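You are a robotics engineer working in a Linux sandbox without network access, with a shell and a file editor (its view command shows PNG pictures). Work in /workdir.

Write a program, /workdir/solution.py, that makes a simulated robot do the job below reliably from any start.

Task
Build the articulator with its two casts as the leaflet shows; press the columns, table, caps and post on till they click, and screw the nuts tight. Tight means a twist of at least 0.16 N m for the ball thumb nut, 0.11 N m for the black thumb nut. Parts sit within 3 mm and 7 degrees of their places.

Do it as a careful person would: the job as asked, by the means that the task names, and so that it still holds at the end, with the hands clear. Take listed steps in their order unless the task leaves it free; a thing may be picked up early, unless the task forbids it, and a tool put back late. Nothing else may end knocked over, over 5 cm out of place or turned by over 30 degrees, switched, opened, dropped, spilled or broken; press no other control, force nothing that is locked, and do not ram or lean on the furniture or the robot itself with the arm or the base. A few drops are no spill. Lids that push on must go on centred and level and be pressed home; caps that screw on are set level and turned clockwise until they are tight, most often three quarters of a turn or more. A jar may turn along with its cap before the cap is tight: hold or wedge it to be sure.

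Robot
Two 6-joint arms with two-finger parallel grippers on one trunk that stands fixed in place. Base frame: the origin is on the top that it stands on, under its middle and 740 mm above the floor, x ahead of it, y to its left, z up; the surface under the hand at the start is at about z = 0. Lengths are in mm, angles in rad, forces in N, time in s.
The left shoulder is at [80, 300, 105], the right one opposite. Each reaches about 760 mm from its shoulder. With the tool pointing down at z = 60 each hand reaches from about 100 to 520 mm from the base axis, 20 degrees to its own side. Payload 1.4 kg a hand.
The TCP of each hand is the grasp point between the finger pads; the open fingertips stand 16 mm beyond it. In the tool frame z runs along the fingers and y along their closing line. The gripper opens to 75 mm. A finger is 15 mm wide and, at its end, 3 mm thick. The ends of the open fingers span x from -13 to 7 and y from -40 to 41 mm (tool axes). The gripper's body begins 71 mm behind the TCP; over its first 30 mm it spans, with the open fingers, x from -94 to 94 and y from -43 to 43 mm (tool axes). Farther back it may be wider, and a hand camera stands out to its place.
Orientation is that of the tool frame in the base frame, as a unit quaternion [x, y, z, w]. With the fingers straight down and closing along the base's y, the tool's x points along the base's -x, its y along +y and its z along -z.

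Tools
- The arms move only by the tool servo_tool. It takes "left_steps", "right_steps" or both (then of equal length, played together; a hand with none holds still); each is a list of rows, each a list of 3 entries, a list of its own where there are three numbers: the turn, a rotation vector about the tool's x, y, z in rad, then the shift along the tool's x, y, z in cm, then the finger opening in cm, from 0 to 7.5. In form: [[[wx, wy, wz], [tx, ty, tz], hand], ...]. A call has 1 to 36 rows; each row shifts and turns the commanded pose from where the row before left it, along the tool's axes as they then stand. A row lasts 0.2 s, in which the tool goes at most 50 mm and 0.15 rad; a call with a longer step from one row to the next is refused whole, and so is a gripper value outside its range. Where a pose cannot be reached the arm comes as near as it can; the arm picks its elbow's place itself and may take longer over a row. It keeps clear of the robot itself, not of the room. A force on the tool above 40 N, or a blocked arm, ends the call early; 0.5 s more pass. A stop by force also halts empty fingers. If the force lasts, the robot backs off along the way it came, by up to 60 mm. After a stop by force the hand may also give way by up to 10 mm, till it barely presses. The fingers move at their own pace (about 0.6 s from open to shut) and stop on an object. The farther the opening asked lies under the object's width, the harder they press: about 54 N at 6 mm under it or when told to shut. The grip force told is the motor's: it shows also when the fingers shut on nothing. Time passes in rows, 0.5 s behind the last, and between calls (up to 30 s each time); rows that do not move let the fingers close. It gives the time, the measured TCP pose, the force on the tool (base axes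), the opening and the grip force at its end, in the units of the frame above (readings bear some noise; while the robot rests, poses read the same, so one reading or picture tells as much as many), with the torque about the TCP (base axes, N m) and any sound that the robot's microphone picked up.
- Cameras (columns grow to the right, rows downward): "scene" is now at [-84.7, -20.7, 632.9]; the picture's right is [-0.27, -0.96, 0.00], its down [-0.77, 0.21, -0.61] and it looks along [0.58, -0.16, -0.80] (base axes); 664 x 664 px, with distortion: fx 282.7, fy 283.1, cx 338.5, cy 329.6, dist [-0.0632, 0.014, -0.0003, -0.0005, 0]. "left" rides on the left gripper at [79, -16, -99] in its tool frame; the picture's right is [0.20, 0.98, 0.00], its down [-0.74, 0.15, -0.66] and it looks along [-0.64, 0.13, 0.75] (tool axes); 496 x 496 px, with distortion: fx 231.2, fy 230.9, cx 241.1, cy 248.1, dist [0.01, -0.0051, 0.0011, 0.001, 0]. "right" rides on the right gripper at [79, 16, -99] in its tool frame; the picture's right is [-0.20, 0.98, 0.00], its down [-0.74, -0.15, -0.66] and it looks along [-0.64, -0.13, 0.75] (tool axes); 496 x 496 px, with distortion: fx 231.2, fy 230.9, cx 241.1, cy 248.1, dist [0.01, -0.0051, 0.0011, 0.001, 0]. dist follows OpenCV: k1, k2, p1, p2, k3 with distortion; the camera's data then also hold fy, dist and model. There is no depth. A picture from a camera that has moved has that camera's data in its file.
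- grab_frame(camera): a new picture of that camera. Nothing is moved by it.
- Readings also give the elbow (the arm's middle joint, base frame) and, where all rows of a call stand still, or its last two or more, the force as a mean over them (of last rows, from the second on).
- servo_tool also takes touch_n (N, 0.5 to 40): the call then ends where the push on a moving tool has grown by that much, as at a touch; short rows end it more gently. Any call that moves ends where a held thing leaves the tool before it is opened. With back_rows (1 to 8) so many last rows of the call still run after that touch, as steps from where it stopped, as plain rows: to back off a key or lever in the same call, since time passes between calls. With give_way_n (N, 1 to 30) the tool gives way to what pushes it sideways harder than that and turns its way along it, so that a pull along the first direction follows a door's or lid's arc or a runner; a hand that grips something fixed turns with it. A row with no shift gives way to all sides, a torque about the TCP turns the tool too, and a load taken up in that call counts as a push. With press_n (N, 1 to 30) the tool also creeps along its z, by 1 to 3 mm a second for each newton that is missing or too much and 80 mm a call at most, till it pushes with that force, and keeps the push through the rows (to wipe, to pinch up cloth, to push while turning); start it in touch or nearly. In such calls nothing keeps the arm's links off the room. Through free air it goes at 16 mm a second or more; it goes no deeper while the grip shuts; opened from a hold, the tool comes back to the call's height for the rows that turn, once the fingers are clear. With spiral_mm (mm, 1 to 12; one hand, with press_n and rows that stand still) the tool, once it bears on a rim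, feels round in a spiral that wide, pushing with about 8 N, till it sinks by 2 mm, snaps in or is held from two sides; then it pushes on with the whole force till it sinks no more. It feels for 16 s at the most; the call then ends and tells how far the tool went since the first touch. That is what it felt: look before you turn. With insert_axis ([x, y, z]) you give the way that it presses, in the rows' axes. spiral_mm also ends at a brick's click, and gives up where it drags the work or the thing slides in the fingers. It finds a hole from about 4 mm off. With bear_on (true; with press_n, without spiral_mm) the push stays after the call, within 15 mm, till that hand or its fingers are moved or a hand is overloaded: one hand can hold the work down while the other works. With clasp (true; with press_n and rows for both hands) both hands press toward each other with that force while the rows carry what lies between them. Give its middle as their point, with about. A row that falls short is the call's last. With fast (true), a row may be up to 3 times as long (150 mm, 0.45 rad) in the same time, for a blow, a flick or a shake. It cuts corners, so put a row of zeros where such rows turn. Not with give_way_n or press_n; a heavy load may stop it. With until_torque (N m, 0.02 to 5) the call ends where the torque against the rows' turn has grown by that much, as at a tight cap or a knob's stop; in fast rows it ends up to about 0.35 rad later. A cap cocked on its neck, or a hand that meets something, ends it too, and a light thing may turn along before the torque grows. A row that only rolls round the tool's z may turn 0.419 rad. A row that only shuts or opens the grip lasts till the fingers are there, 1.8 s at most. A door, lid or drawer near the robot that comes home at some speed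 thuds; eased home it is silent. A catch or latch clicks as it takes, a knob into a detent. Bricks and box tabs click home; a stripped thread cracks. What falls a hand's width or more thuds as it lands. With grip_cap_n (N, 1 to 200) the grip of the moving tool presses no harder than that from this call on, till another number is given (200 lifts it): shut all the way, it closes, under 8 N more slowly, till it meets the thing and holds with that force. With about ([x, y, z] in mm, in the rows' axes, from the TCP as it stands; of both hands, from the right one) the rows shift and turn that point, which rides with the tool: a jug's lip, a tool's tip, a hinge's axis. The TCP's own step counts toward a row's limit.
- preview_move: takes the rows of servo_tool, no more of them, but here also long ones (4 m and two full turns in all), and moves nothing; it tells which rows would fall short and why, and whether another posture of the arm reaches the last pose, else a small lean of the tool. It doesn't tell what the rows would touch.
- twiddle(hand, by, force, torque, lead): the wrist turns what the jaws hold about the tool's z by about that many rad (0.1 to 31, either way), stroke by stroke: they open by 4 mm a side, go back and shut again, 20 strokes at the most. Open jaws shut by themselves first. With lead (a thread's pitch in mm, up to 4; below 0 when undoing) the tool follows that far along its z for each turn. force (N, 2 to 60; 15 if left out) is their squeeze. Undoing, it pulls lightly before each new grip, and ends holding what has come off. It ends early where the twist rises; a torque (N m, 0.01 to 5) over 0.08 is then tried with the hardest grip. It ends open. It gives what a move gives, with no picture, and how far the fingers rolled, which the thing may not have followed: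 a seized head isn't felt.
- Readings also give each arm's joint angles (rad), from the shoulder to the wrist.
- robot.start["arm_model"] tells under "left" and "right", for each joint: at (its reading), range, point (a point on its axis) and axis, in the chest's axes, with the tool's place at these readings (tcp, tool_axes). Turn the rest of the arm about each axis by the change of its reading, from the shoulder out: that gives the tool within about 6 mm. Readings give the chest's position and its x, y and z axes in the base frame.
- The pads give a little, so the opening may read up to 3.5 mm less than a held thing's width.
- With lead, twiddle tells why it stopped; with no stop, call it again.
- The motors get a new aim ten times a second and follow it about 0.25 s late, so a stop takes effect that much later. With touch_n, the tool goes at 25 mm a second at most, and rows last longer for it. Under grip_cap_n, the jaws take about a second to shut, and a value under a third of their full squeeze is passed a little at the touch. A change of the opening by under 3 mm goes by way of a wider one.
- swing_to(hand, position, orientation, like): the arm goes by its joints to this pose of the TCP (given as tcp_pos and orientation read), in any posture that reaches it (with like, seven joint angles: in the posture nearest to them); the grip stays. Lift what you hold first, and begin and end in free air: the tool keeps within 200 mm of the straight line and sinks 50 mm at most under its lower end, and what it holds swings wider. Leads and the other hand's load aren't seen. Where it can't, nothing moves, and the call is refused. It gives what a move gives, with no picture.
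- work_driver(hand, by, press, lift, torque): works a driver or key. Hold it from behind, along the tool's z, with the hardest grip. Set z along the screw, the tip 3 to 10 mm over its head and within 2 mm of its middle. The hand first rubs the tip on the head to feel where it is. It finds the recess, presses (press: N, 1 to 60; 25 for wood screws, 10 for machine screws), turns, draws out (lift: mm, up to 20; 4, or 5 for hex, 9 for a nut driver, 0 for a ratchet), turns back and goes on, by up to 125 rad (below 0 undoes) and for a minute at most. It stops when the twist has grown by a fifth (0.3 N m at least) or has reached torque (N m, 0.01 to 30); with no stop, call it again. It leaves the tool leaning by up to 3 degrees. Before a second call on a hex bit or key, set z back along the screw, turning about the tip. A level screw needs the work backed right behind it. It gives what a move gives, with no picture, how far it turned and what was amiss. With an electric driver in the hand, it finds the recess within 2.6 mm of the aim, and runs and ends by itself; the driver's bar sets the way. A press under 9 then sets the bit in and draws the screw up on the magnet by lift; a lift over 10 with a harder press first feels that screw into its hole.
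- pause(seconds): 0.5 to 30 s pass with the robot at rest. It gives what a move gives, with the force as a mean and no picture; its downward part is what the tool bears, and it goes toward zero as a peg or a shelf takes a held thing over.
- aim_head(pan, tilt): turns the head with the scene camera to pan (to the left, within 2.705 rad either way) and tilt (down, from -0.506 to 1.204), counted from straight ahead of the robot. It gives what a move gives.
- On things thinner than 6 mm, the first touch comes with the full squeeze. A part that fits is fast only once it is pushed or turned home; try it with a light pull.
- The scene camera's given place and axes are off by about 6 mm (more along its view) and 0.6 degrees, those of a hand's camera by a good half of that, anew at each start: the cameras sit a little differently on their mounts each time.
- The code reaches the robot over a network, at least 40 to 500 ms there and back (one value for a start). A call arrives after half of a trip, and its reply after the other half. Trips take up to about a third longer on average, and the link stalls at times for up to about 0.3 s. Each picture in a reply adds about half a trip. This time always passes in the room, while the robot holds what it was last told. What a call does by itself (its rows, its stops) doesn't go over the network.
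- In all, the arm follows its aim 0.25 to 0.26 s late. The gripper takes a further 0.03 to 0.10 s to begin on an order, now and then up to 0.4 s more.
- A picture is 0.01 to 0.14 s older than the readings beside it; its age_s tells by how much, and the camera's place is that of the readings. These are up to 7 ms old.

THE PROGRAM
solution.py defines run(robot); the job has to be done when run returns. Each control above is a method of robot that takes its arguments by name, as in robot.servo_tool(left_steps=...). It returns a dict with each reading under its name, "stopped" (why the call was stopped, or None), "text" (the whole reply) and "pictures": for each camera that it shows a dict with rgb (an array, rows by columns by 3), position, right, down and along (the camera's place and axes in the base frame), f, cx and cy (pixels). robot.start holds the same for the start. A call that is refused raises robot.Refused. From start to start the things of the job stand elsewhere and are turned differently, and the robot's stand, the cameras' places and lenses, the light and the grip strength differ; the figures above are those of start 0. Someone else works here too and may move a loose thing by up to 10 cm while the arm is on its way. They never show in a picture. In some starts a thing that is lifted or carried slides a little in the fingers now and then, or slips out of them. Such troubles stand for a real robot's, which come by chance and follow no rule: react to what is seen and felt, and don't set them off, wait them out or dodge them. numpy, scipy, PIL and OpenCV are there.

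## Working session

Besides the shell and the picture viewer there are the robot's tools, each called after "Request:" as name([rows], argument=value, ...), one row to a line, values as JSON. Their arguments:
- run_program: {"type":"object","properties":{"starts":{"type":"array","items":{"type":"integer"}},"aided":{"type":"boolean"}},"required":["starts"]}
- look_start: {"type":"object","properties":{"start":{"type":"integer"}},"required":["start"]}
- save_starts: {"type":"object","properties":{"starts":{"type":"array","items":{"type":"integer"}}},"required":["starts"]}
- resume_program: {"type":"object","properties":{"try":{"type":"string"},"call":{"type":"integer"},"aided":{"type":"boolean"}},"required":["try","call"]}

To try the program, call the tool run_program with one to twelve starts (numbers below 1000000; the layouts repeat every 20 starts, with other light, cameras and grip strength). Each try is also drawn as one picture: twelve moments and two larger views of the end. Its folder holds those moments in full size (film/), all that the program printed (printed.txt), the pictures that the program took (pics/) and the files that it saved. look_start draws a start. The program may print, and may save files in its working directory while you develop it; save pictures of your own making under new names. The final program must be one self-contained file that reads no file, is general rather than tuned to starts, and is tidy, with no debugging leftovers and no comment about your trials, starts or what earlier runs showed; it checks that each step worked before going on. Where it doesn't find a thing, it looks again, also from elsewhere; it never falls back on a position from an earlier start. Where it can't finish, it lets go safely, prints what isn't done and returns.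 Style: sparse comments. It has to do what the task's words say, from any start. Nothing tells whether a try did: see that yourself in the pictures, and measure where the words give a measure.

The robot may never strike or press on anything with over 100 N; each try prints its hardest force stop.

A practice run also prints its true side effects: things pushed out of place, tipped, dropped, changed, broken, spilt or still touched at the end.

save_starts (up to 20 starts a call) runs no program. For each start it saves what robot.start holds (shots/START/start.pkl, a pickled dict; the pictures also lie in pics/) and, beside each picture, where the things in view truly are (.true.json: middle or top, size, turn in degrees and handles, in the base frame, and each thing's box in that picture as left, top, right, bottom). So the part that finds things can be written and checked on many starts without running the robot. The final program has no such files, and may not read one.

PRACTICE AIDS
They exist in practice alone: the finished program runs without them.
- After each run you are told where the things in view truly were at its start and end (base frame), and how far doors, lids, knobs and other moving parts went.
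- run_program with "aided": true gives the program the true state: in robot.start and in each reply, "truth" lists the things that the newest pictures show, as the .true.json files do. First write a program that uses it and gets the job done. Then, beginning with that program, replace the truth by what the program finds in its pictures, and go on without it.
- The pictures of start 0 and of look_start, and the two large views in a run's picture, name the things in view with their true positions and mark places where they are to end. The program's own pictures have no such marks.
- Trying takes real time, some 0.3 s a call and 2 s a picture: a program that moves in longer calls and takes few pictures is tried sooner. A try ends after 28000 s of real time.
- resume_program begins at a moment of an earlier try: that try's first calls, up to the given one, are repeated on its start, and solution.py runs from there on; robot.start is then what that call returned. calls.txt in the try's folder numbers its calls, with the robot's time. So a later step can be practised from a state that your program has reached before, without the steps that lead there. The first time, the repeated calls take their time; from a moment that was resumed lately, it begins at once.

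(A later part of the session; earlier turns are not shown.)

```bash
cd /workdir; cat src/b_arm.py src/c_cam.py; cat dev/models.py
```

```text
# ---------------------------------------------------------------- arm kinematics

class Chain:
    """The six turning joints of one arm."""
    JOINTS = [0, 1, 3, 4, 5, 6]

    def __init__(self, model, chest):
        self.at, self.range, self.point, axis = (np.array(model[k], float)[self.JOINTS]
                                                 for k in ('at', 'range', 'point', 'axis'))
        self.axis, self.point = unit(axis), self.point + chest
        u, _, v = np.linalg.svd(np.array(model['tool_axes'], float).T)
        self.tool = pose(np.array(model['tcp']) + chest, u @ v)

    def forward(self, q):
        """The tool's pose, its Jacobian, and a point on each joint's axis."""
        R, p = np.eye(3), np.zeros(3)
        axes, points = np.empty((6, 3)), np.empty((6, 3))
        for i in range(6):
            axes[i], points[i] = R @ self.axis[i], R @ self.point[i] + p
            R = R @ rot(self.axis[i] * (q[i] - self.at[i]))
            p = points[i] - R @ self.point[i]
        T = pose(p, R) @ self.tool
        return T, np.r_[np.cross(axes, T[:3, 3] - points).T, axes.T], points

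    def solve(self, T, q=None):
        """Joint angles for the pose, or None where the arm is too short."""
        if q is None:
            q = np.array([0, .3, 1.6, 1., np.pi / 2, 0])
            out = carry(T, (-43, 0, -167)) - self.point[0]
            q[0] = np.arctan2(out[1], out[0]) * self.axis[0, 2]
            now, J, _ = self.forward(q)
            x = T[:3, 0] - J[3:, 5] * (J[3:, 5] @ T[:3, 0])
            q[5] = np.arctan2(np.cross(now[:3, 0], x) @ J[3:, 5], now[:3, 0] @ x)
        for _ in range(16):
            now, J, _ = self.forward(q)
            error = between(now, T)
            if norm(error[:3]) < .02 and norm(error[3:]) < 1e-4:
                return q if q[2] > .3 else None
            step = np.linalg.solve(J + 1e-6 * np.eye(6), error)
            q = q + step * min(1, .5 / abs(step).max())
        return None

    def room(self, q):
        """How far the joints are from their ends."""
        return -1. if q is None else min((q - self.range[:, 0]).min(), (self.range[:, 1] - q).min())

    def weight(self, q):
        """Roughly the torque of gravity on each joint, in N m."""
        T, J, points = self.forward(q)
        masses = ((1, (points[1] + points[2]) / 2, 1.4), (2, (points[2] + points[3]) / 2, 1.),
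                  (3, points[4], .8), (5, carry(T, (-43, 0, -90)), .8))
        return np.array([sum(-.0098 * m * np.cross(c - points[i], UP) @ J[3:, i] for link, c, m in masses if link >= i)
                         for i in range(6)])


# ---------------------------------------------------------------- pictures

class Picture:
    """One camera frame with its lens, and the edge measures that the fitting needs."""
    BINS = 8

    def __init__(self, data):
        self.rgb = np.asarray(data['rgb'])
        self.size = self.rgb.shape[0]
        self.focal = np.array([data['f'], data.get('fy', data['f'])])
        self.centre = np.array([data['cx'], data['cy']])
        self.dist = np.array(data.get('dist', np.zeros(5)), float)
        u, _, v = np.linalg.svd(np.array([data['right'], data['down'], data['along']], float).T)
        self.told = pose(data['position'], u @ v)
        self.image = cv2.GaussianBlur(self.rgb.astype(np.float32), (0, 0), 0.6)
        self.maps = {}

    def project(self, local):
        x, y = (local[:, :2] / np.maximum(local[:, 2:], 1.)).T
        k1, k2, p1, p2, _ = self.dist
        r2 = np.minimum(x * x + y * y, 4.)
        gain = 1 + r2 * (k1 + k2 * r2)
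        return np.c_[x * gain + 2 * p1 * x * y + p2 * (r2 + 2 * x * x),
                     y * gain + p1 * (r2 + 2 * y * y) + 2 * p2 * x * y] * self.focal + self.centre

    def rays(self, pixels):
        K = np.array([[self.focal[0], 0, self.centre[0]], [0, self.focal[1], self.centre[1]], [0, 0, 1]])
        xy = cv2.undistortPoints(np.asarray(pixels, float).reshape(-1, 1, 2), K, self.dist).reshape(-1, 2)
        return np.c_[xy, np.ones(len(xy))]

    def inside(self, pixels, border=5):
        return ((pixels > border) & (pixels < self.size - 1 - border)).all(-1)

    def sample(self, pixels, how=cv2.INTER_LINEAR):
        grid = np.asarray(pixels, np.float32)
        grid = grid.reshape(len(grid), -1, 2)
        out = [cv2.remap(self.image, g, None, how, borderMode=cv2.BORDER_REPLICATE)
               for g in np.array_split(grid, len(grid) // 30000 + 1)]
        return np.concatenate(out).reshape(np.shape(pixels)[:-1] + (3,))

    def edge_map(self, blur):
        """For each edge direction, how much every pixel looks like such an edge (0 to 1)."""
        if blur not in self.maps:
            gx, gy = (cv2.Sobel(self.image, cv2.CV_32F, *d, scale=1 / 8) for d in ((1, 0), (0, 1)))
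            xx, xy, yy = (gx * gx).sum(2), (gx * gy).sum(2), (gy * gy).sum(2)
            size = np.sqrt(xx + yy)
            around = cv2.dilate(size, np.ones((3, 3)))
            strength = size / (around + 4) * (size / (around + 1e-3)) ** 2
            angle = np.arctan2(2 * xy, xx - yy)
            layers = [strength * np.maximum(np.cos(angle - k * 2 * np.pi / self.BINS), 0) ** 2
                      for k in range(self.BINS)]
            grow = np.ones((2 * int(blur // 2) + 1,) * 2)
            self.maps[blur] = np.array([cv2.GaussianBlur(cv2.dilate(m.astype(np.float32), grow), (0, 0), .7 * blur)
                                        for m in layers])
        return self.maps[blur]

    def find_edges(self, pixels, normals, reach):
        """Offset along each normal to the likeliest edge, its strength and its step in brightness."""
        offsets = np.arange(-reach - 1, reach + 1.01, 0.5)
        along = normals[:, ::-1] * (1, -1)
        line = pixels[:, None] + offsets[None, :, None] * normals[:, None]
        profile = sum(self.sample(line + s * along[:, None], cv2.INTER_CUBIC) for s in (-.7, .7)) / 2
        slope = profile[:, 2:] - profile[:, :-2]
        size = np.linalg.norm(slope, axis=2)
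        mid, before, after = size[:, 1:-1], size[:, :-2], size[:, 2:]
        offsets = offsets[2:-2]
        peak = np.where((mid >= before) & (mid > after), mid, 0)
        k = (np.sqrt(peak) * np.exp(-.5 * (offsets / (.6 * reach)) ** 2)).argmax(1)
        i = np.arange(len(k))
        bend = np.minimum(before[i, k] + after[i, k] - 2 * mid[i, k], -1e-6)
        offset = offsets[k] + np.clip(.25 * (before[i, k] - after[i, k]) / bend, -.25, .25)
        near, far = profile[i, np.maximum(k - 1, 0)], profile[i, np.minimum(k + 5, profile.shape[1] - 1)]
        contrast = (far - near).sum(1) / ((far + near).sum(1) + 1)
        return offset, peak[i, k], contrast

import sys; sys.path.insert(0,'/workdir/src')
exec(open('/workdir/src/a_geom.py').read()); exec(open('/workdir/src/c_cam.py').read())
import json,os
D0=dict(b_h=18,b_x=22,b_y=75,b_r=8,b_w0=45,b_x1=-82,b_w1=35,b_x2=-135,b_w2=20,b_disc=14.6,span=55,b_pr=4.4,b_ph=12,b_p1=-42,b_p2=-76,b_p3=-118,b_r1=3.7,b_r2=2.7,b_r3=3.2,b_h1=7,b_h2=7,b_h3=8,
 c_r=9.5,c_h=68,c_sr=3,c_top=86,bar_x=11,bar_y=68,bar_r=5,bar_h=10,bar_o=3.8,bar_i=3.6,bar_iy=28,
 n_r=11.6,n_h=14,n_r1=5,n_r2=2.6,n_z2=23,n_br=5.5,n_bz=27.5,t_r=16,t_h=12,k_r=14.6,k_h=14,e_r=11.3,e_h=12,r_r=9,r_h=14,p_r=8,p_h=34,
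 o_x0=27.5,o_y0=22,o_x1=18,o_y1=32,o_x2=-8,o_y2=28,o_x3=-23.5,o_y3=15,o_x4=-27.5,g_h=8,g_r1=4.2,g_r2=3.2,g_x1=18,g_x2=-16,g_px=8,g_py=16,g_pr=3,g_ph=8,
 l_z1=14,l_z2=26,u_z0=12,u_z1=26,u_z2=39,u_ph=8,a_h=8,a_hr=3.5,a_px=20,a_pr=3,a_ph=8,a_sx=-6,a_sr=2.6,a_top=27,
 f_h=10,f_x=13,f_y=68,f_w0=22,f_x1=-130,f_w1=12,f_bh=16,f_b=13,f_h1=-41,f_h2=-66,f_h3=-118,f_r1=3.8,f_r2=3.8,f_r3=4.4,f_lr=2.9,f_pr=3,f_ph=9,f_qh=9,
 y_r=7,y_z=41,y_top=57,y_sr=2.5,k_x=14,k_y=56,k_z=36,k_c=4,
 w_h=11,w_f=5,w_w=6.5,w_i=4.5,w_0=22.,w_1=25,w_2=0,w_3=18.5,w_4=-12,w_5=12,w_6=-16.5,w_7=4,
 F_x0=5.5,F_xa=-3.5,F_u0=2.2,F_z0=16.3,F_x1=5.7,F_u1=7.2,F_xb=-25,F_x2=6,F_u2=23.5,F_z2=-48,F_xc=-47,F_u3=25,F_z3=-62,F_xd=-16,F_z1=-11)
def outline(d): return mirrored([(d['o_x0'],d['o_y0']),(d['o_x1'],d['o_y1']),(d['o_x2'],d['o_y2']),(d['o_x3'],d['o_y3']),(d['o_x4'],0)])
def base(d):
    s=Shape().prism(rounded(-d['b_x'],d['b_x'],-d['b_y'],d['b_y'],d['b_r']),0,d['b_h'],'white')
    s.prism(mirrored([(-d['b_x'],d['b_w0']),(d['b_x1'],d['b_w1']),(d['b_x2'],d['b_w2'])]),0,d['b_h'],'white')
    for y in (d['span'],-d['span']): s.hole(d['b_disc'],d['b_h'],0,y).peg(d['b_pr'],d['b_h'],d['b_h']+d['b_ph'],0,y)
    for i in '123': s.peg(d['b_r'+i],d['b_h'],d['b_h']+d['b_h'+i],d['b_p'+i])
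    return s.done()
def column(d): return Shape().rod(d['c_r'],0,d['c_h'],'red').peg(d['c_sr'],d['c_h'],d['c_top']).done()
def bar(d):
    s=Shape().prism(rounded(-d['bar_x'],d['bar_x'],-d['bar_y'],d['bar_y'],d['bar_r']),0,d['bar_h'],'steel')
    for k in (1,-1): s.hole(d['bar_o'],d['bar_h'],0,k*d['span']).hole(d['bar_i'],d['bar_h'],0,k*d['bar_iy'])
    return s.done()
def ball(d):
    s=Shape().rod(d['n_r'],0,d['n_h'],'brass').lathe([(d['n_r1'],d['n_h']),(d['n_r2'],d['n_z2'])],'steel',rims=())
    return s.lathe([(d['n_br']*np.cos(a),d['n_bz']+d['n_br']*np.sin(a)) for a in np.linspace(-1.1,1.45,9)],'steel',rims=()).done()
def rod(k): return lambda d: Shape().rod(d[k+'_r'],0,d[k+'_h'],'black').done()
def green(d):
    s=Shape().prism(outline(d),0,d['g_h'],'green').hole(d['g_r1'],d['g_h'],d['g_x1']).hole(d['g_r2'],d['g_h'],d['g_x2'])
    for k in (1,-1): s.peg(d['g_pr'],d['g_h'],d['g_h']+d['g_ph'],d['g_px'],k*d['g_py'])
    return s.done()
def arch(d): return mirrored([(d['w_0'],d['w_1']),(d['w_2'],d['w_3']),(d['w_4'],d['w_5']),(d['w_6'],d['w_7'])])
def ridge(s,path,u0,u1,z0,z1,edges=True):
    t=unit(np.diff(path,axis=0));n=np.c_[t[:,1],-t[:,0]]
    m=np.r_[n[:1],(n[1:]+n[:-1])/(1+(n[1:]*n[:-1]).sum(1))[:,None],n[-1:]]
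    for i in range(len(t)):
        c=lambda j,u,z:np.r_[path[j]+m[j]*u,z]
        s.hull([c(j,u,z) for j in (i,i+1) for u in (u0,u1) for z in (z0,z1)],'pink')
        N=np.r_[n[i],0]
        if edges:
            for u,sg in ((u0,-1),(u1,1)):
                for z,up in ((z0,-1),(z1,1)): s.edges(c(i,u,z),c(i+1,u,z),N*sg,UP*up,True)
def lower(d):
    s=Shape().prism(outline(d),0,d['l_z1'],'white').prism(outline(d),d['l_z1'],d['l_z2'],'yellow',rims=(1,))
    ridge(s,arch(d),-5.5,5.5,d['l_z2'],40,False)
    return s.done()
def upper(d):
    s=Shape().prism(outline(d),d['u_z0'],d['u_z1'],'blue').prism(outline(d),d['u_z1'],d['u_z2'],'white',rims=(1,))
    for k in (1,-1): s.peg(d['g_pr'],d['u_z2'],d['u_z2']+d['u_ph'],d['g_px'],k*d['g_py'])
    ridge(s,arch(d),-5.5,5.5,0,d['u_z0'],False)
    return s.done()
def wax(d):
    s=Shape()
    ridge(s,arch(d),d['w_i'],d['w_w'],0,d['w_h']);ridge(s,arch(d),-d['w_w'],-d['w_i'],0,d['w_h']);ridge(s,arch(d),-d['w_i'],d['w_i'],0,d['w_f'],False)
    return s.done()
def orange(d):
    s=Shape().prism(outline(d),0,d['a_h'],'orange').peg(d['a_pr'],d['a_h'],d['a_h']+d['a_ph'],d['a_px']).rod(d['a_sr'],d['a_h'],d['a_top'],'steel',d['a_sx'],rims=(1,))
    for k in (1,-1): s.hole(d['a_hr'],d['a_h'],d['g_px'],k*d['g_py'])
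    return s.done()
def frame(d):
    h=d['f_h'];x=d['f_x'];y=d['f_y'];w=d['f_w0']
    s=Shape().prism(mirrored([(x,y),(-x,y)]),0,h,'steel').prism(mirrored([(-x,w),(d['f_x1'],d['f_w1'])]),0,h,'steel')
    s.rows=[r[~((abs(r[:,0]+x)<.01)&(abs(r[:,1])<w-.01))] for r in s.rows]
    for k in (1,-1):
        s.prism(rounded(-d['f_b'],d['f_b'],k*d['span']-d['f_b'],k*d['span']+d['f_b'],1.5),h,d['f_bh'],'black').peg(d['f_pr'],d['f_bh'],d['f_bh']+d['f_ph'],0,k*d['span']).hole(d['f_lr'],h,0,k*d['bar_iy'])
    for i in '123': s.hole(d['f_r'+i],h,d['f_h'+i])
    return s.peg(d['f_pr'],h,h+d['f_qh']).done()
def lock(d): return Shape().rod(d['y_r'],d['y_z'],d['y_top'],'yellow').rod(d['y_sr'],0,d['y_z'],'steel',rims=()).done()
def rack(d): return Shape().prism(rounded(-d['k_x'],d['k_x'],-d['k_y'],d['k_y'],d['k_c']),0,d['k_z'],'wood').done()
def finger(d):
    r=lambda x0,x1,u:np.array([(x1,u),(x0,u*.8),(x0,0),(x1,0)])
    L=[(d['F_z0'],r(d['F_xa'],d['F_x0'],d['F_u0'])),(d['F_z1'],r(d['F_xb'],d['F_x1'],d['F_u1'])),(d['F_z2'],r(d['F_xc'],d['F_x2'],d['F_u2'])),(d['F_z3'],r(d['F_xc']-10,d['F_x2'],d['F_u3']))][::-1]
    s=Shape()
    for a,b in zip(L,L[1:]): s.loft([a,b],'black',rims=())
    return s.done()
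BUILD=dict(base=base,column=column,bar=bar,ball=ball,table=rod('t'),nut=rod('k'),teal=rod('e'),cap=rod('r'),post=rod('p'),green=green,lower=lower,upper=upper,wax=wax,orange=orange,frame=frame,lock=lock,rack=rack)
LAYOUT=[('base',310,-85,0),('column',420,155,1),('column',420,220,1),('bar',230,55,1),('ball',360,155,1),('ball',360,220,1),('table',300,155,1),('nut',405,-50,1),('teal',240,160,1),('teal',240,220,0),('cap',405,-110,0),('post',300,220,0),
 ('green',225,-200,0),('lower',230,-297,0),('upper',230,-394,0),('wax',327,60,0),('orange',320,-240,0),('frame',430,-360,0),('lock',415,-170,0),('lock',415,-210,0),('rack',415,-210,0)]
```

```bash
cd /workdir; cat dev/ba.py dev/ba2.py dev/base0.py; cat dev/dims.json
```

```text
from models import *
import pickle
from PIL import Image
np.set_printoptions(precision=2,suppress=True,linewidth=170)
BODY=Shape().prism(mirrored([(8,68),(-95,68)]),-220,-59,'black').done()
def visible(pic,C,things,gap,tool,FS):
    out=[];eye=C[:3,3]
    for k,(s,T) in enumerate(things):
        i=s.showing(carry(inv(T),eye));W=carry(T,s.point[i]);L=carry(inv(C),W);uv=pic.project(L)
        ok=pic.inside(uv)&(L[:,2]>20)&(np.linalg.norm(L,axis=1)<330)&(np.hypot(L[:,0],L[:,1])<1.7*L[:,2])
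        out.append((np.full(ok.sum(),k),i[ok],W[ok]))
    K,I,W=map(np.concatenate,zip(*out));ok=np.ones(len(K),bool)
    for s,T in things: ok&=s.cast(carry(inv(T),eye),carry(inv(T),W))[0]>1
    M=np.diag([1,-1,1,1.])
    for s,T in [(BODY,tool),(FS,tool@pose((0,gap/2,0))),(FS,tool@M@pose((0,gap/2,0)))]: ok&=s.cast(carry(inv(T),eye),carry(inv(T),W),3)[0]>1
    return K[ok],I[ok],W[ok]
def geom(pic,C,W,S):
    L=carry(inv(C),W);uv=pic.project(L);t=pic.project(L+S@C[:3,:3]*.1)-uv;n=unit(t[:,::-1]*(1,-1))
    G=np.stack([(pic.project(L+e*.1)-uv)*10 for e in np.eye(3)],2)@C[:3,:3].T
    return uv,n,np.linalg.norm(t,axis=1)*10,G
def draw(pic,uv,S=2,col=None):
    im=cv2.resize(pic.rgb,None,fx=S,fy=S,interpolation=cv2.INTER_CUBIC)
    for j,p in enumerate((uv+.5)*S-.5): cv2.circle(im,(int(round(p[0])),int(round(p[1]))),0 if S<3 else 1,(0,255,255) if col is None else col[j],-1)
    return Image.fromarray(im).rotate(180)
def loadviews():
    V=[]
    for run,sl in (('005_start2',slice(0,25)),('007_start2',slice(0,36)),('007_start7',slice(0,36))):
        L=pickle.load(open(f'../runs/{run}/log.pkl','rb'));L=L['log'] if isinstance(L,dict) else L
        for l in L[sl]:
            h=l['h'];r=l['last']
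            V.append(dict(run=run,h=h,pic=Picture(l['pic']),q=np.array(r[h+'_joint angles'])[[0,1,3,4,5,6]],gap=r[h+'_finger_gap'],tool=pose(r[h+'_tcp_pos'],Rotation.from_quat(r[h+'_orientation']).as_matrix()),f=r[h+'_force'],m=r[h+'_moment']))
    return V
if __name__=='__main__':
    V=loadviews();d=D0;FS=finger(d);SH={k:f(d) for k,f in BUILD.items()}
    things=[(SH[n],flat(x,y,8)) for n,x,y,_ in LAYOUT]
    ims=[]
    for j,v in enumerate(V):
        pic=v['pic'];C=pic.told.copy()
        for it,(span,step,blur) in enumerate(((.09,.012,3),(.02,.005,1.5))):
            K,I,W=visible(pic,C,things,v['gap'],C@inv(pic.told)@v['tool'],FS)
            if len(K)<20: break
            S=np.array([things[k][0].step[i] for k,i in zip(K,I)]);uv,n,ln,G=geom(pic,C,W,S)
            sel=np.random.default_rng(0).permutation(len(K))[:500]
            Jr=-np.einsum('nij,njk->nik',G,-np.array([skew(w) for w in W-C[:3,3]]))[sel]
            g=np.arange(-span,span+1e-6,step);H=np.stack(np.meshgrid(g,g,g),-1).reshape(-1,3)
            p=np.clip(np.round(uv[sel]+np.einsum('nij,hj->hni',Jr,H)).astype(int),0,495)
            b=np.round(np.arctan2(n[sel,1],n[sel,0])/np.pi*8).astype(int)%8
            sc=(pic.edge_map(blur)[b,p[...,1],p[...,0]]*ln[sel]).sum(1)/ln[sel].sum()
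            C=nudge(C,np.r_[0,0,0,H[sc.argmax()]])
        for reach in (6,5,4,3,3,2.5):
            K,I,W=visible(pic,C,things,v['gap'],C@inv(pic.told)@v['tool'],FS)
            if len(K)<20: break
            S=np.array([things[k][0].step[i] for k,i in zip(K,I)]);uv,n,ln,G=geom(pic,C,W,S)
            o,st,_=pic.find_edges(uv,n,reach);g=np.einsum('ni,nij->nj',n,G);A=-np.c_[g,np.cross(W-C[:3,3],g)]
            w=ln/8*st/(st+8)/(1+(o/(reach/3))**2)
            C=nudge(C,np.linalg.solve(A.T@(A*w[:,None])+np.diag([.02]*3+[100]*3),A.T@(w*o)))
        v['C']=C;pic.maps={}
        e=between(pic.told,C);print(j,v['run'],v['h'],len(K),e[:3],np.degrees(e[3:]),round(np.mean((abs(o)<1)&(st>4)),2))
        if j in (1,13,17,23,44,45,50,56): ims.append(draw(pic,uv).crop((0,300,992,992)))
    pickle.dump([v['C'] for v in V],open('C.pkl','wb'))
    from ortho import tile;tile(ims[:6],2)
from ba import *
import scipy.sparse as sp
exec(open('/workdir/src/b_arm.py').read())
st=pickle.load(open('../shots/2/start.pkl','rb'))
CH={h:Chain(st['arm_model'][h],np.array([0,0,105.])) for h in HANDS}
V=[v for v in loadviews()];Cs=pickle.load(open('C.pkl','rb'))
d=dict(D0);
if os.path.exists('dims.json'): d.update(json.load(open('dims.json')))
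FIX={'span','c_top','bar_h','t_h','k_h','e_h','r_h','a_top','y_top','o_x0','w_h','w_f','w_0'}
names=[k for k in d if k not in FIX and not k.startswith('F_')]
X=np.array([[x,y,8,0] for n,x,y,_ in LAYOUT],float)
if os.path.exists('X.npy'): X=np.load('X.npy')
groups=sorted({(v['run'][4:],v['h']) for v in V})
NP=18;G=np.zeros((len(groups),NP));bias=np.zeros(1)
def model(v,g):
    ch=CH[v['h']];v['q']=ch.solve(v['tool'],v['q']);tau=ch.weight(v['q'])
    T,J,_=ch.forward(v['q']+g[:6]+g[6:12]*tau);M=nudge(inv(v['tool'])@v['pic'].told,g[12:18]);C=T@M
    Jq=lever(C[:3,3]-T[:3,3])@J
    return C,np.c_[Jq,Jq*tau,turned(T)],Jq
PRI=np.r_[[.03]*6,[.003]*6,[3]*3,[.005]*3]
for v,C in zip(V,Cs): v['C']=C;v['g']=groups.index((v['run'][4:],v['h']))
def noise(Jq,s=.002): return Jq@Jq.T*s**2+np.diag([.3**2]*3+[.001**2]*3)
for k in range(len(groups)):
    vs=[v for v in V if v['g']==k and norm(between(v['C'],v['pic'].told))>0]
    for it in range(8):
        H=np.diag(1/PRI**2);b=-G[k]/PRI**2
        for v in vs:
            C,A,Jq=model(v,G[k]);e=between(C,v['C']);Wt=np.linalg.inv(noise(Jq,.004)*4);w=1/(1+e@Wt@e/4)**(1+(it>3));H=H+w*A.T@Wt@A;b=b+w*A.T@Wt@e
        G[k]+=np.linalg.solve(H,b)
    for v in V:
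        if v['g']==k:
            C,A,Jq=model(v,G[k]);e=between(C,v['C'])
            if e@np.linalg.solve(noise(Jq,.004)*4,e)>8: v['C']=C
FS=finger(d);nv=len(V)
for it,reach in enumerate(eval(sys.argv[1])):
    SH={k:f(d) for k,f in BUILD.items()}
    DP={k:[] for k in BUILD}
    for j,n in enumerate(names):
        for k,f in BUILD.items():
            if it==0 or (k,n) in USE:
                for eps in (.004,-.004):
                    s=f({**d,n:d[n]+eps})
                    if s.point.shape==SH[k].point.shape:
                        dp=(s.point-SH[k].point)/eps
                        if abs(dp).max()>1e-3: DP[k].append((j,dp))
                        break
    if it==0: USE={(k,names[j]) for k in DP for j,_ in DP[k]}
    things=[(SH[l[0]],flat(*x)) for l,x in zip(LAYOUT,X)]
    oG=6*nv;oX=oG+G.size;oD=oX+X.size;N=oD+len(names)+1
    H=np.zeros((N,N));b=np.zeros(N);RES=[]
    for j,v in enumerate(V):
        pic,C=v['pic'],v['C']
        Cm,A,Jq=model(v,G[v['g']]);e=between(Cm,C);Wt=np.linalg.inv(noise(Jq,.003))
        ix=np.r_[6*j:6*j+6,oG+NP*v['g']:oG+NP*v['g']+NP];B=np.c_[-np.eye(6),A];H[np.ix_(ix,ix)]+=B.T@Wt@B;b[ix]+=B.T@Wt@e
        v['e']=np.linalg.solve(Jq,e)
        K,I,W=visible(pic,C,things,v['gap'],C@inv(pic.told)@v['tool'],FS)
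        if v['run']=='007_start2': m=K!=17;K,I,W=K[m],I[m],W[m]
        v['n']=len(K)
        if len(K)<20: continue
        S=np.array([things[k][0].step[i] for k,i in zip(K,I)]);uv,n,ln,Gp=geom(pic,C,W,S)
        o,sg,con=pic.find_edges(uv,n,reach);g=np.einsum('ni,nij->nj',n,Gp)
        con=np.tanh(2*con)
        A=np.zeros((len(K),N));A[:,6*j:6*j+6]=-np.c_[g,np.cross(W-C[:3,3],g)];A[:,-1]=con
        for k in np.unique(K):
            m=np.flatnonzero(K==k);A[m,oX+4*k:oX+4*k+4]=np.c_[g[m],np.cross(W[m]-X[k,:3],g[m])[:,2]]
            for jj,dp in DP[LAYOUT[k][0]]: A[m,oD+jj]=(dp[I[m]]*g[m]).sum(1)
        o=o-bias*con
        w=np.minimum(ln,4)/8/.3**2*sg**2/(sg**2+10**2)/(1+(o/(reach/4))**2)**2
        A=sp.csr_matrix(A);H+=(A.T@A.multiply(w[:,None])).toarray();b+=A.T@(w*o);RES.append(np.c_[o,sg,K,w]);v['uv']=uv;v['o']=o;v['sg']=sg
    ix=np.arange(oG,oX);H[ix,ix]+=np.tile(1/PRI**2,len(groups));b[ix]-=(G/PRI**2).ravel()
    for k,l in enumerate(LAYOUT):
        s=np.array([.02,.02,.02,1e-4] if l[3] else [3,3,.02,1e-4 if l[0] in('teal','cap','post','lock') else .01]);ix=np.arange(4)+oX+4*k;H[ix,ix]+=1/s**2;b[ix]+=(np.array([l[1],l[2],8,0])-X[k])/s**2
    ix=np.arange(oD,N);H[ix,ix]+=1/2.**2
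    x=np.linalg.solve(H,b);sd=np.sqrt(np.diag(np.linalg.inv(H)))
    for j,v in enumerate(V): v['C']=nudge(v['C'],x[6*j:6*j+6])
    G+=x[oG:oX].reshape(G.shape);X+=x[oX:oD].reshape(X.shape);bias+=x[-1]
    for n,dx in zip(names,x[oD:]): d[n]+=float(dx)
    R=np.concatenate(RES);m=R[:,1]>10;print(it,'inl',np.mean(abs(R[m,0])<.6).round(3),'med',np.median(abs(R[m,0])).round(3),'bias',bias)
print(' '.join(f'{n}={d[n]:.2f}'+('?' if s>.15 else '') for n,s in zip(names,sd[oD:])))
print([(l[0],*np.round(x[:2],1).tolist(),round(float(np.degrees(x[3])),1),round(float(np.median(abs(R[m&(R[:,2]==k),0]))),2)) for k,(l,x) in enumerate(zip(LAYOUT,X))])
for k,g in enumerate(groups):
    E=np.array([v['e'] for v in V if v['g']==k and v['n']>600])
    print(g,'off',np.degrees(G[k,:6]),'sag',np.degrees(G[k,6:12]),'mount',G[k,12:15],np.degrees(G[k,15:]),'res',np.degrees(E.std(0)))
json.dump(d,open('dims.json','w'));np.save('X.npy',X);pickle.dump([v['C'] for v in V],open('C.pkl','wb'))
pickle.dump([{k:v.get(k) for k in ('C','q','e','g','n','uv','o','sg','tool','h','f','m')} for v in V],open('V.pkl','wb'))
import numpy as np, cv2, json, pickle, os, time
from scipy.spatial.transform import Rotation as Rot
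np.set_printoptions(precision=2,suppress=True,linewidth=160)
DOWN = np.array([[-1., 0, 0], [0, 1, 0], [0, 0, -1]])
def Rz(a): return Rot.from_euler('z', a, degrees=True).as_matrix()
def Ry(a): return Rot.from_euler('y', a, degrees=True).as_matrix()
def Rx(a): return Rot.from_euler('x', a, degrees=True).as_matrix()
def ori(yaw=0, pitch=0, roll=0):
    return Rz(yaw) @ Ry(-pitch) @ DOWN @ Rz(roll)

class B:
    def __init__(s, robot):
        s.r = robot; s.last = robot.start
        s.gap = {h: 7.5 for h in ('left', 'right')}
        s.cmd = {h: s.pose(h) for h in s.gap}
        s.log = []
    def pose(s, h):
        return np.array(s.last[h + '_tcp_pos'], float), Rot.from_quat(s.last[h + '_orientation']).as_matrix()
    def rows(s, p0, R0, p1, R1, gap, step=30, rstep=0.14):
        rv = Rot.from_matrix(R0.T @ R1).as_rotvec()
        n = int(max(1, np.ceil(np.linalg.norm(p1 - p0) / step), np.ceil(np.linalg.norm(rv) / rstep)))
        out = []; R = R0
        for i in range(n):
            out.append([list(rv / n), list(R.T @ (p1 - p0) / n / 10), gap])
            R = R @ Rot.from_rotvec(rv / n).as_matrix()
        return out
    def go(s, h, p, R, step=30, still=0, **k):
        p0, R0 = s.cmd[h]
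        rows = s.rows(p0, R0, np.array(p, float), R, s.gap[h], step) + [[[0, 0, 0], [0, 0, 0], s.gap[h]]] * still
        s.last = s.r.servo_tool(**{h + '_steps': rows}, **k)
        p1, R1 = s.pose(h)
        s.cmd[h] = (np.array(p, float), R)
        extra = [l for l in s.last['text'].split('\n') if not l.startswith(('left_', 'right_', 'chest', 'head', 'time')) and 'joints allow' not in l]
        if s.last['stopped'] or 'out of reach' in s.last['text']: s.cmd[h] = p1, R1
        print(h[0], np.round(p, 1), 'err', p1 - p, np.degrees(Rot.from_matrix(R1 @ R.T).as_rotvec()), s.last[h + '_force'], s.last[h + '_finger_gap'], s.last['time'], extra)
        return s.last
    def shot(s, h):
        r = s.r.grab_frame(camera=h)
        s.log.append(dict(h=h, last={k: v for k, v in s.last.items() if k != 'pictures'}, pic=r['pictures'][h]))
    def save(s):
        pickle.dump(dict(start=s.r.start, log=s.log), open('log.pkl', 'wb'))
{"b_h": 17.799424396534775, "b_x": 21.29326287484011, "b_y": 74.93253568223773, "b_r": 9.032322320648243, "b_w0": 45.57810347843716, "b_x1": -79.48938483875611, "b_w1": 35.60069852708401, "b_x2": -135.18585677691635, "b_w2": 19.451381265629497, "b_disc": 14.454434961101605, "span": 55, "b_pr": 4.015804026811979, "b_ph": 13.37333546428857, "b_p1": -41.790639920875385, "b_p2": -75.90242573765688, "b_p3": -117.79067453604073, "b_r1": 3.5289538933378877, "b_r2": 2.577001941139964, "b_r3": 2.7793547606308757, "b_h1": 7.6969007511722225, "b_h2": 7.88377290093612, "b_h3": 8.506587154643046, "c_r": 9.339384620506955, "c_h": 66.68800581745982, "c_sr": 2.9595068380216323, "c_top": 86, "bar_x": 10.9197526823565, "bar_y": 68.01906227421047, "bar_r": 6.055719664593802, "bar_h": 10, "bar_o": 3.5496002003554126, "bar_i": 3.619563790169544, "bar_iy": 28.043255371662053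, "n_r": 11.547483375360498, "n_h": 12.694432287831706, "n_r1": 5.981003478032616, "n_r2": 2.1072383628669376, "n_z2": 22.341668580874142, "n_br": 5.046567102681351, "n_bz": 27.540561425050456, "t_r": 15.75071955678708, "t_h": 12, "k_r": 14.545251249318827, "k_h": 14, "e_r": 10.874485070678817, "e_h": 12, "r_r": 8.567518503943676, "r_h": 14, "p_r": 7.4475844170383425, "p_h": 33.251417958632246, "o_x0": 27.5, "o_y0": 21.99498817774799, "o_x1": 17.96657673194732, "o_y1": 32.03723005026977, "o_x2": -8.01143031540809, "o_y2": 28.01232638040674, "o_x3": -23.45961703976976, "o_y3": 15.00093726095362, "o_x4": -27.533504822261165, "g_h": 8.696573687264054, "g_r1": 4.158483803589727, "g_r2": 3.2040409942303993, "g_x1": 18.12690253406609, "g_x2": -16.07980700286238, "g_px": 8.03582401300675, "g_py": 16.074433790438825, "g_pr": 3.0981884462405915, "g_ph": 6.982731890527983, "l_z1": 14.381386596263495, "l_z2": 27.30131764051421, "u_z0": 12.698277086067177, "u_z1": 25.275504372790433, "u_z2": 39.63969683268555, "u_ph": 7.107503285994027, "a_h": 8.690606440383439, "a_hr": 3.4932789737987733, "a_px": 19.11697641802239, "a_pr": 2.941109933879354, "a_ph": 7.863176629075773, "a_sx": -5.439659809000888, "a_sr": 2.4117238971315595, "a_top": 27, "f_h": 10.02246899869224, "f_x": 12.943163103423894, "f_y": 68.0197990169036, "f_w0": 21.931802939557404, "f_x1": -130.45976636557026, "f_w1": 11.822870903410022, "f_bh": 16.447828317904392, "f_b": 12.493597980160628, "f_h1": -41.18925719535279, "f_h2": -66.154891581021, "f_h3": -118.43780134101519, "f_r1": 4.026210648346733, "f_r2": 4.047196281189148, "f_r3": 4.606639726232353, "f_lr": 3.003699555012406, "f_pr": 3.002118564534144, "f_ph": 7.977672586899851, "f_qh": 7.886290064867627, "y_r": 6.938833262744231, "y_z": 41.62084913539085, "y_top": 57, "y_sr":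 2.339076286126399, "k_x": 12.155734759739918, "k_y": 55.42828187655411, "k_z": 34.39493587390168, "k_c": 3.1215956911918985, "w_h": 11, "w_f": 5, "w_w": 7.055246813157141, "w_i": 5.552503496103152, "w_0": 22.0, "w_1": 25.29683255620242, "w_2": -4.45598140102563, "w_3": 15.579759180192697, "w_4": -10.202446181320603, "w_5": 12.770456750510625, "w_6": -15.200434002278413, "w_7": 3.8999983891319543, "F_x0": 5.5, "F_xa": -3.5, "F_u0": 2.2, "F_z0": 16.3, "F_x1": 5.7, "F_u1": 7.2, "F_xb": -25, "F_x2": 6, "F_u2": 23.5, "F_z2": -48, "F_xc": -47, "F_u3": 25, "F_z3": -62, "F_xd": -16, "F_z1": -11}
```

View /workdir/start0/pics/000_scene.png

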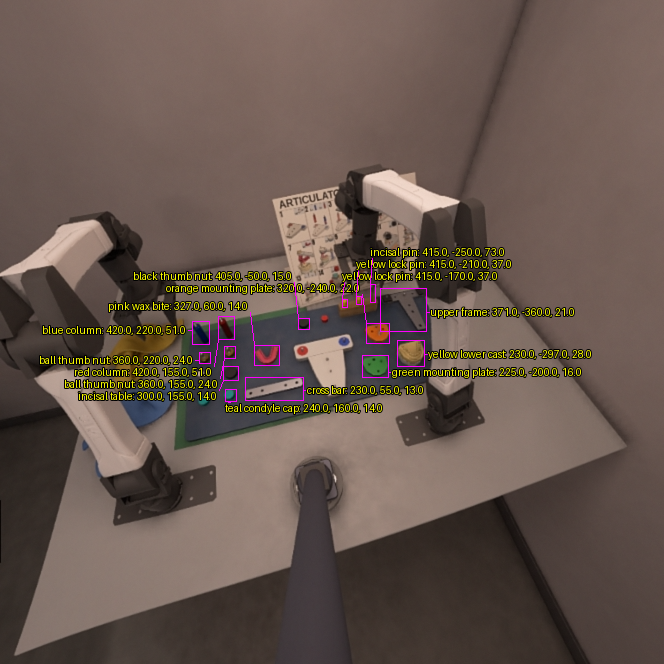

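View /workdir/pics/leaflet.png

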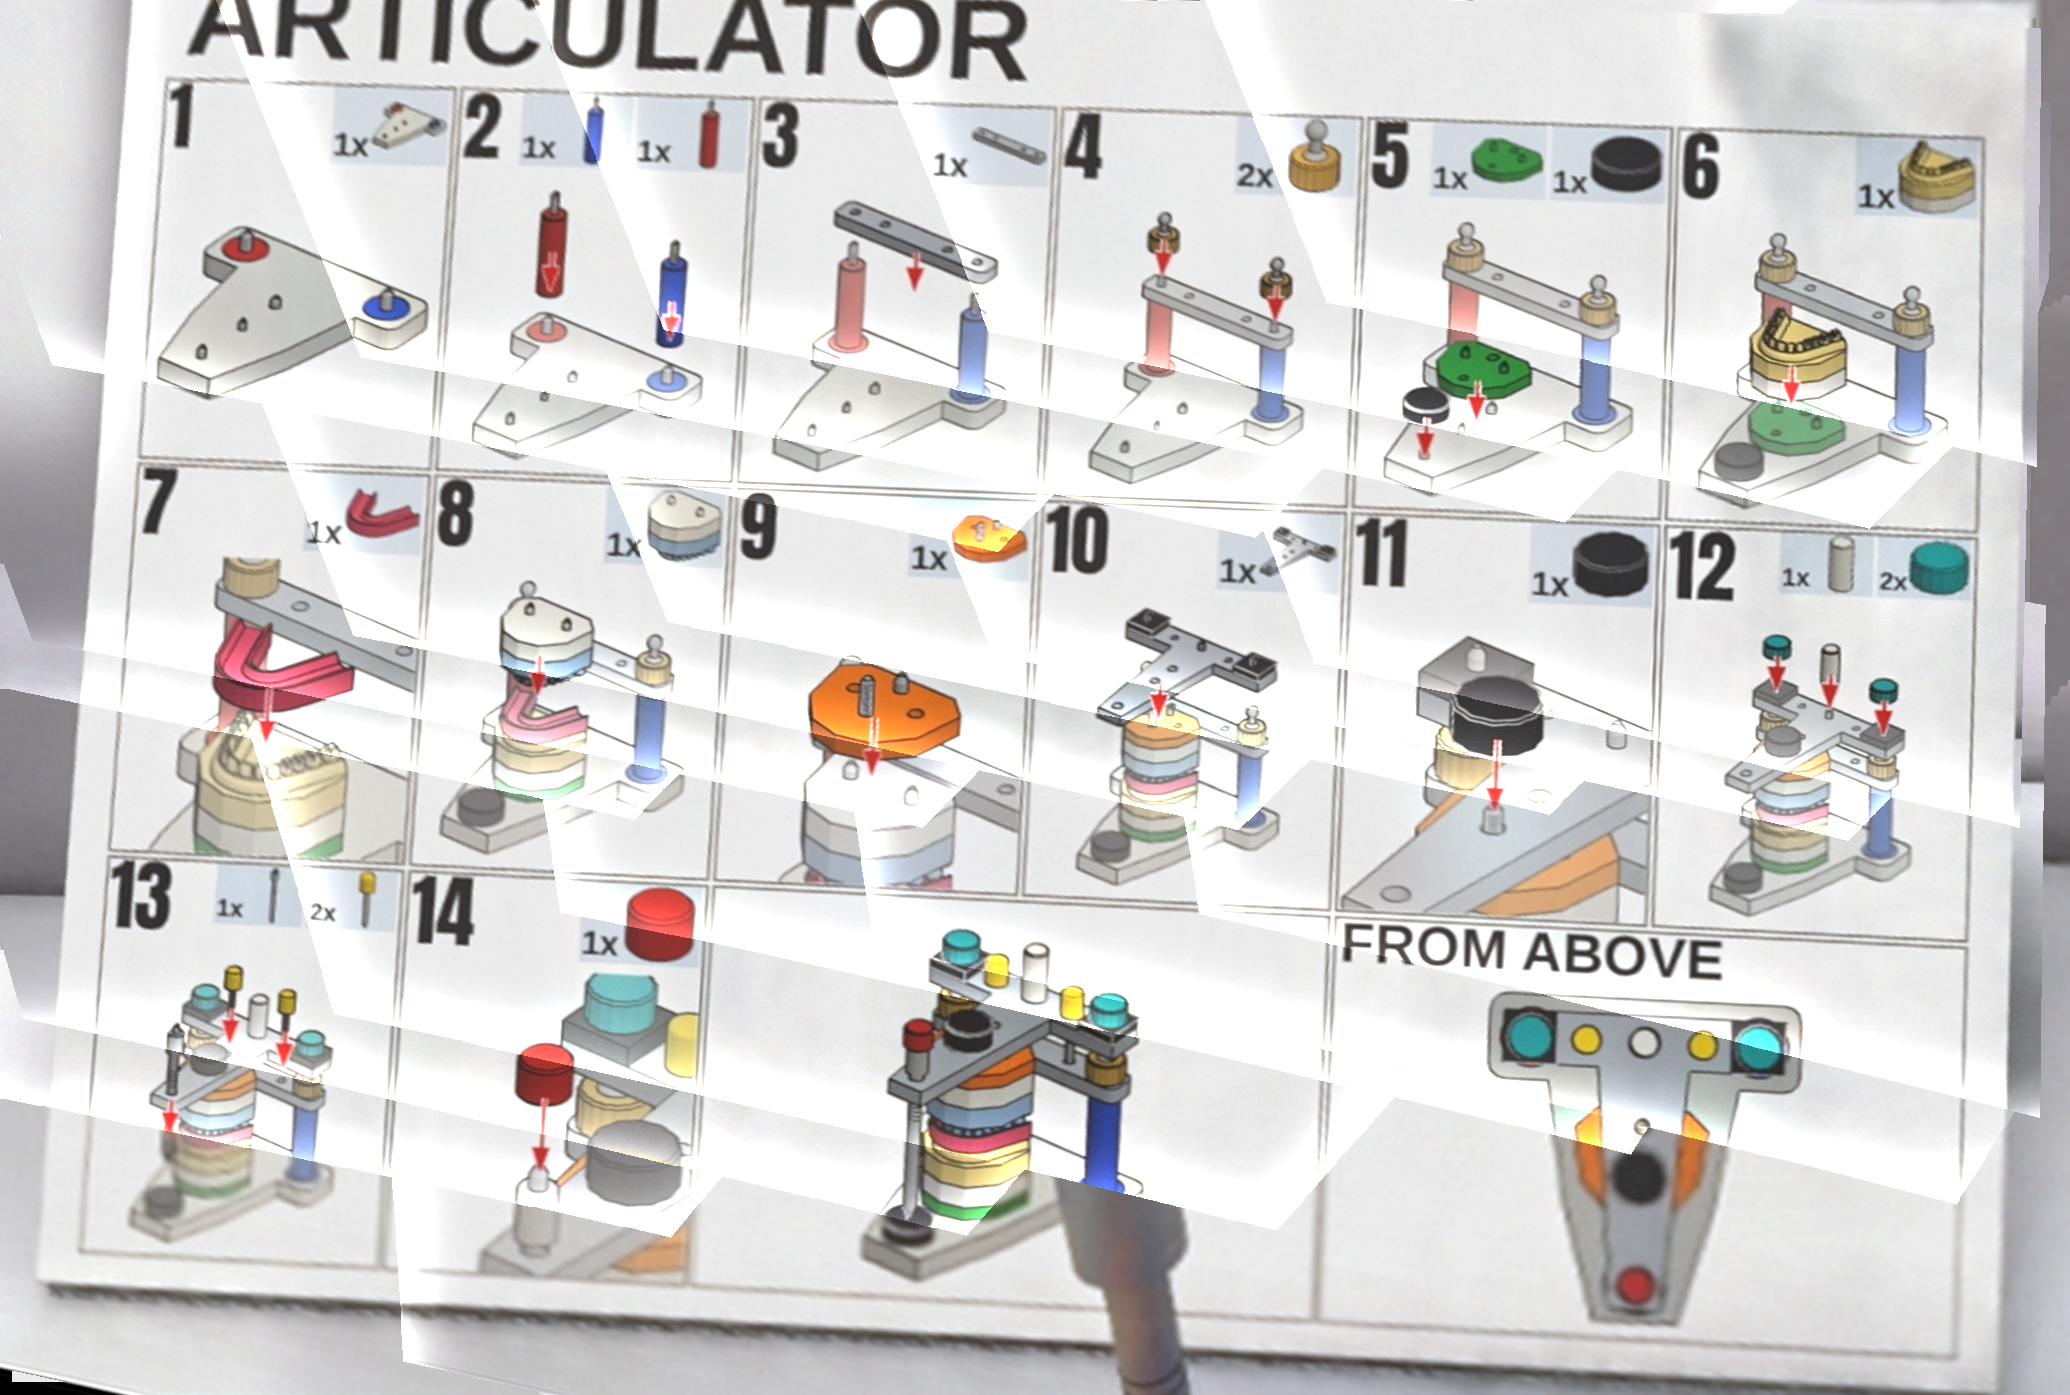

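```bash
cd /workdir/dev; time python3 ba2.py "(2.5,2.5,2,2,2,2)"; cat ../shots/0/pics/*scene*.true.json | head -c 3000; ls ../shots/0 ../shots/0/pics
```

```text
0 inl 0.64 med 0.394 bias [-0.1]
1 inl 0.649 med 0.362 bias [-0.16]
2 inl 0.68 med 0.325 bias [-0.19]
3 inl 0.681 med 0.317 bias [-0.21]
4 inl 0.681 med 0.31 bias [-0.22]
5 inl 0.682 med 0.305 bias [-0.23]
b_h=17.79 b_x=21.31 b_y=74.91 b_r=9.06 b_w0=45.55 b_x1=-79.95? b_w1=35.43 b_x2=-135.25 b_w2=19.45 b_disc=14.48 b_pr=3.99 b_ph=13.30 b_p1=-41.71 b_p2=-75.89 b_p3=-117.75 b_r1=3.55 b_r2=2.56 b_r3=2.63 b_h1=7.71? b_h2=7.99? b_h3=8.47? c_r=9.36 c_h=66.65 c_sr=3.00 bar_x=10.89 bar_y=67.96 bar_r=5.97 bar_o=3.59 bar_i=3.63 bar_iy=28.05 n_r=11.59 n_h=12.67 n_r1=6.19 n_r2=2.13? n_z2=22.18? n_br=5.03 n_bz=27.49 t_r=15.81 k_r=14.69 e_r=10.85 r_r=8.53 p_r=7.44 p_h=33.05 o_y0=22.03 o_x1=17.98 o_y1=32.04 o_x2=-7.99 o_y2=28.01 o_x3=-23.47 o_y3=15.00 o_x4=-27.51 g_h=8.72 g_r1=4.18 g_r2=3.22 g_x1=18.15 g_x2=-16.07 g_px=8.04 g_py=16.06 g_pr=3.10 g_ph=7.02 l_z1=14.45 l_z2=27.34 u_z0=12.69 u_z1=25.05 u_z2=39.65 u_ph=7.42 a_h=8.72 a_hr=3.52 a_px=19.11 a_pr=2.96 a_ph=7.99 a_sx=-5.33 a_sr=2.36 f_h=9.95 f_x=13.00 f_y=68.08 f_w0=21.93 f_x1=-130.34 f_w1=11.85 f_bh=16.56 f_b=12.48 f_h1=-41.09 f_h2=-66.09 f_h3=-118.30 f_r1=4.05 f_r2=4.07 f_r3=4.64 f_lr=3.07 f_pr=3.01 f_ph=7.85 f_qh=8.04 y_r=6.94 y_z=41.57 y_sr=2.39 k_x=11.98 k_y=55.37 k_z=34.37 k_c=2.84 w_w=7.06 w_i=5.53 w_1=25.32? w_2=-6.48? w_3=14.82 w_4=-10.25? w_5=12.70 w_6=-15.24? w_7=3.85
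[('base', 309.7, -84.7, -0.2, 0.42), ('column', 420.0, 155.0, -0.0, 0.16), ('column', 420.0, 220.0, 0.0, 0.21), ('bar', 230.0, 55.0, 0.0, 0.33), ('ball', 360.0, 155.0, -0.0, 0.41), ('ball', 360.0, 220.0, -0.0, 0.23), ('table', 300.0, 155.0, -0.0, 0.59), ('nut', 405.0, -50.0, -0.0, 0.74), ('teal', 240.0, 160.0, -0.0, 0.63), ('teal', 239.9, 219.9, 0.0, 0.46), ('cap', 404.8, -109.6, 0.0, 0.65), ('post', 300.2, 220.1, -0.0, 0.19), ('green', 224.3, -199.8, -0.2, 0.18), ('lower', 229.0, -297.5, -0.1, 0.25), ('upper', 228.8, -395.2, -0.0, 0.15), ('wax', 326.0, 60.0, -0.1, 0.58), ('orange', 319.5, -240.4, -0.2, 0.23), ('frame', 429.5, -361.4, -0.2, 0.2), ('lock', 414.9, -170.1, -0.0, 0.4), ('lock', 414.8, -210.5, 0.0, 0.32), ('rack', 415.0, -210.6, -0.4, 0.2)]
('start2', 'left') off [ 0.03 -1.33  3.3  -1.75  0.09  2.79] sag [ 0.    0.01 -0.31  0.4  -0.06 -0.  ] mount [-2.32  3.43 -2.56] [ 0.27 -0.06 -0.14] res [0.28 0.23 0.22 0.25 0.23 0.3 ]
('start2', 'right') off [ 0.14  1.32 -3.37  2.56  1.65  0.85] sag [ 0.   -0.04  0.4  -0.07  0.13 -0.  ] mount [-1.99  0.95  1.19] [ 0.29 -0.13 -0.  ] res [0.24 0.25 0.25 0.26 0.28 0.21]
('start7', 'left') off [-0.29  1.12 -2.81  1.9   0.43 -2.27] sag [ 0.   -0.03  0.3  -0.29  0.13 -0.  ] mount [-1.39  2.42 -2.04] [-0.01 -0.15  0.01] res [0.2  0.16 0.24 0.24 0.23 0.13]
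('start7', 'right') off [ 0.32  0.33 -2.47  2.09  1.12 -1.38] sag [ 0.    0.03  0.31  0.07 -0.02  0.  ] mount [-0.8   0.78  5.29] [-0.38 -0.49 -0.06] res [0.18 0.25 0.25 0.25 0.22 0.18]
{"time_s": 0.0, "things": [{"name": "cross bar", "centre": [230.0, 55.0, 13.0], "size": [136.0, 22.0, 10.0], "yaw": -90.0, "tilt": 0, "foot_top_z": [8.0, 18.0], "box": [245, 377, 303, 400]}, {"name": "green mounting plate", "centre": [225.0, -200.0, 16.0], "size": [64.0, 55.0, 16.0], "yaw": -90.0, "tilt": 0, "foot_top_z": [8.0, 24.0], "box": [362, 355, 388, 377]}, {"name": "yellow lower cast", "centre": [230.0, -297.0, 28.0], "size": [64.0, 55.0, 40.0], "yaw": -90.0, "tilt": 0, "foot_top_z": [8.0, 48.0], "box": [397, 340, 424, 366]}, {"name": "pink wax bite", "centre": [327.0, 60.0, 14.0], "size": [63.0, 46.0, 11.0], "yaw": -90.0, "tilt": 0, "foot_top_z": [8.0, 19.0], "box": [254, 345, 279, 365]}, {"name": "orange mounting plate", "centre": [320.0, -240.0, 22.0], "size": [64.0, 55.0, 27.0], "yaw": -90.0, "tilt": 0, "foot_top_z": [8.0, 35.0], "box": [366, 323, 389, 343]}, {"name": "upper frame", "centre": [371.0, -360.0, 21.0], "size": [136.0, 143.0, 25.0], "yaw": -90.0, "tilt": 0, "foot_top_z": [8.0, 33.0], "box": [380, 288, 426, 331]}, {"name": "yellow lock pin", "centre": [415.0, -170.0, 37.0], "size": [14.0, 14.0, 57.0], "yaw": -90.0, "tilt": 0, "foot_top_z": [8.0, 65.0], "box": [342, 299, 347, 307]}, {"name": "yellow lock pin", "centre": [415.0, -210.0, 37.0], "size": [14.0, 14.0, 57.0], "yaw": -90.0, "tilt": 0, "foot_top_z": [8.0, 65.0], "box": [356, 296, 361, 304]}, {"name": "incisal pin", "centre": [415.0, -250.0, 73.0], "size": [14.0, 14.0, 130.0], "yaw": -90.0, "tilt": 0, "foot_top_z": [8.0, 138.0], "box": [370, 284, 375, 302]}, {"name": "red column", "centre": [420.0, 155.0, 51.0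], "size": [19.0, 19.0, 86.0], "yaw": -90.0, "tilt": 0, "foot_top_z": [8.0, 94.0], "box": [218, 316, 234, 339]}, {"name": "blue column", "centre": [420.0, 220.0, 51.0], "size": [19.0, 19.0, 86.0], "yaw": -90.0, "tilt": 0, "foot_top_z": [8.0, 94.0], "box": [192, 321, 209, 344]}, {"name": "ball thumb nut", "centre": [360.0, 155.0, 24.0], "size": [24.0, 24.0, 33.0], "yaw": -90.0, "tilt": 0, "foot_top_z": [8.0, 41.0], "box": [224, 346, 235, 358]}, {"name": "ball thumb nut", "centre": [360.0, 220.0, 24.0], "size": [24.0, 24.0, 33.0], "yaw": -90.0, "tilt": 0, "foot_top_z": [8.0, 41.0], "box": [199, 352, 210, 363]}, {"name": "incisal table", "centre": [300.0, 155.0, 14.0], "size": [32.0, 32.0, 12.0], "yaw": -90.0, "tilt": 0, "foot_top_z": [8.0, 20.0], "box": [223, 366, 238, 380]}, {"name": "black thumb nut", "centre": [405.0, -50.0, 15.0], "size": [30.0, 30.0, 14.0], "yaw": -90.0, "tilt": 0, "foot_top_z": [8.0, 22.0], "box": [298, 318, 309, 329]}, {"name": "teal condyle cap", "centre": [240.0, 160.0, 14.0], "size": [23.0, 23.0, 12.0], "yaw": -90.0, "tilt": 0, "foot_top_z": [8.0, 20.0], "box": [225, 389, 236, 401]}]}../shots/0:
pics
start.pkl

../shots/0/pics:
000_left.json
000_left.png
000_left.true.json
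000_right.json
000_right.png
000_right.true.json
000_scene.json
000_scene.png
000_scene.true.json
real	1m7.749s
user	1m7.075s
sys	0m0.979s
```

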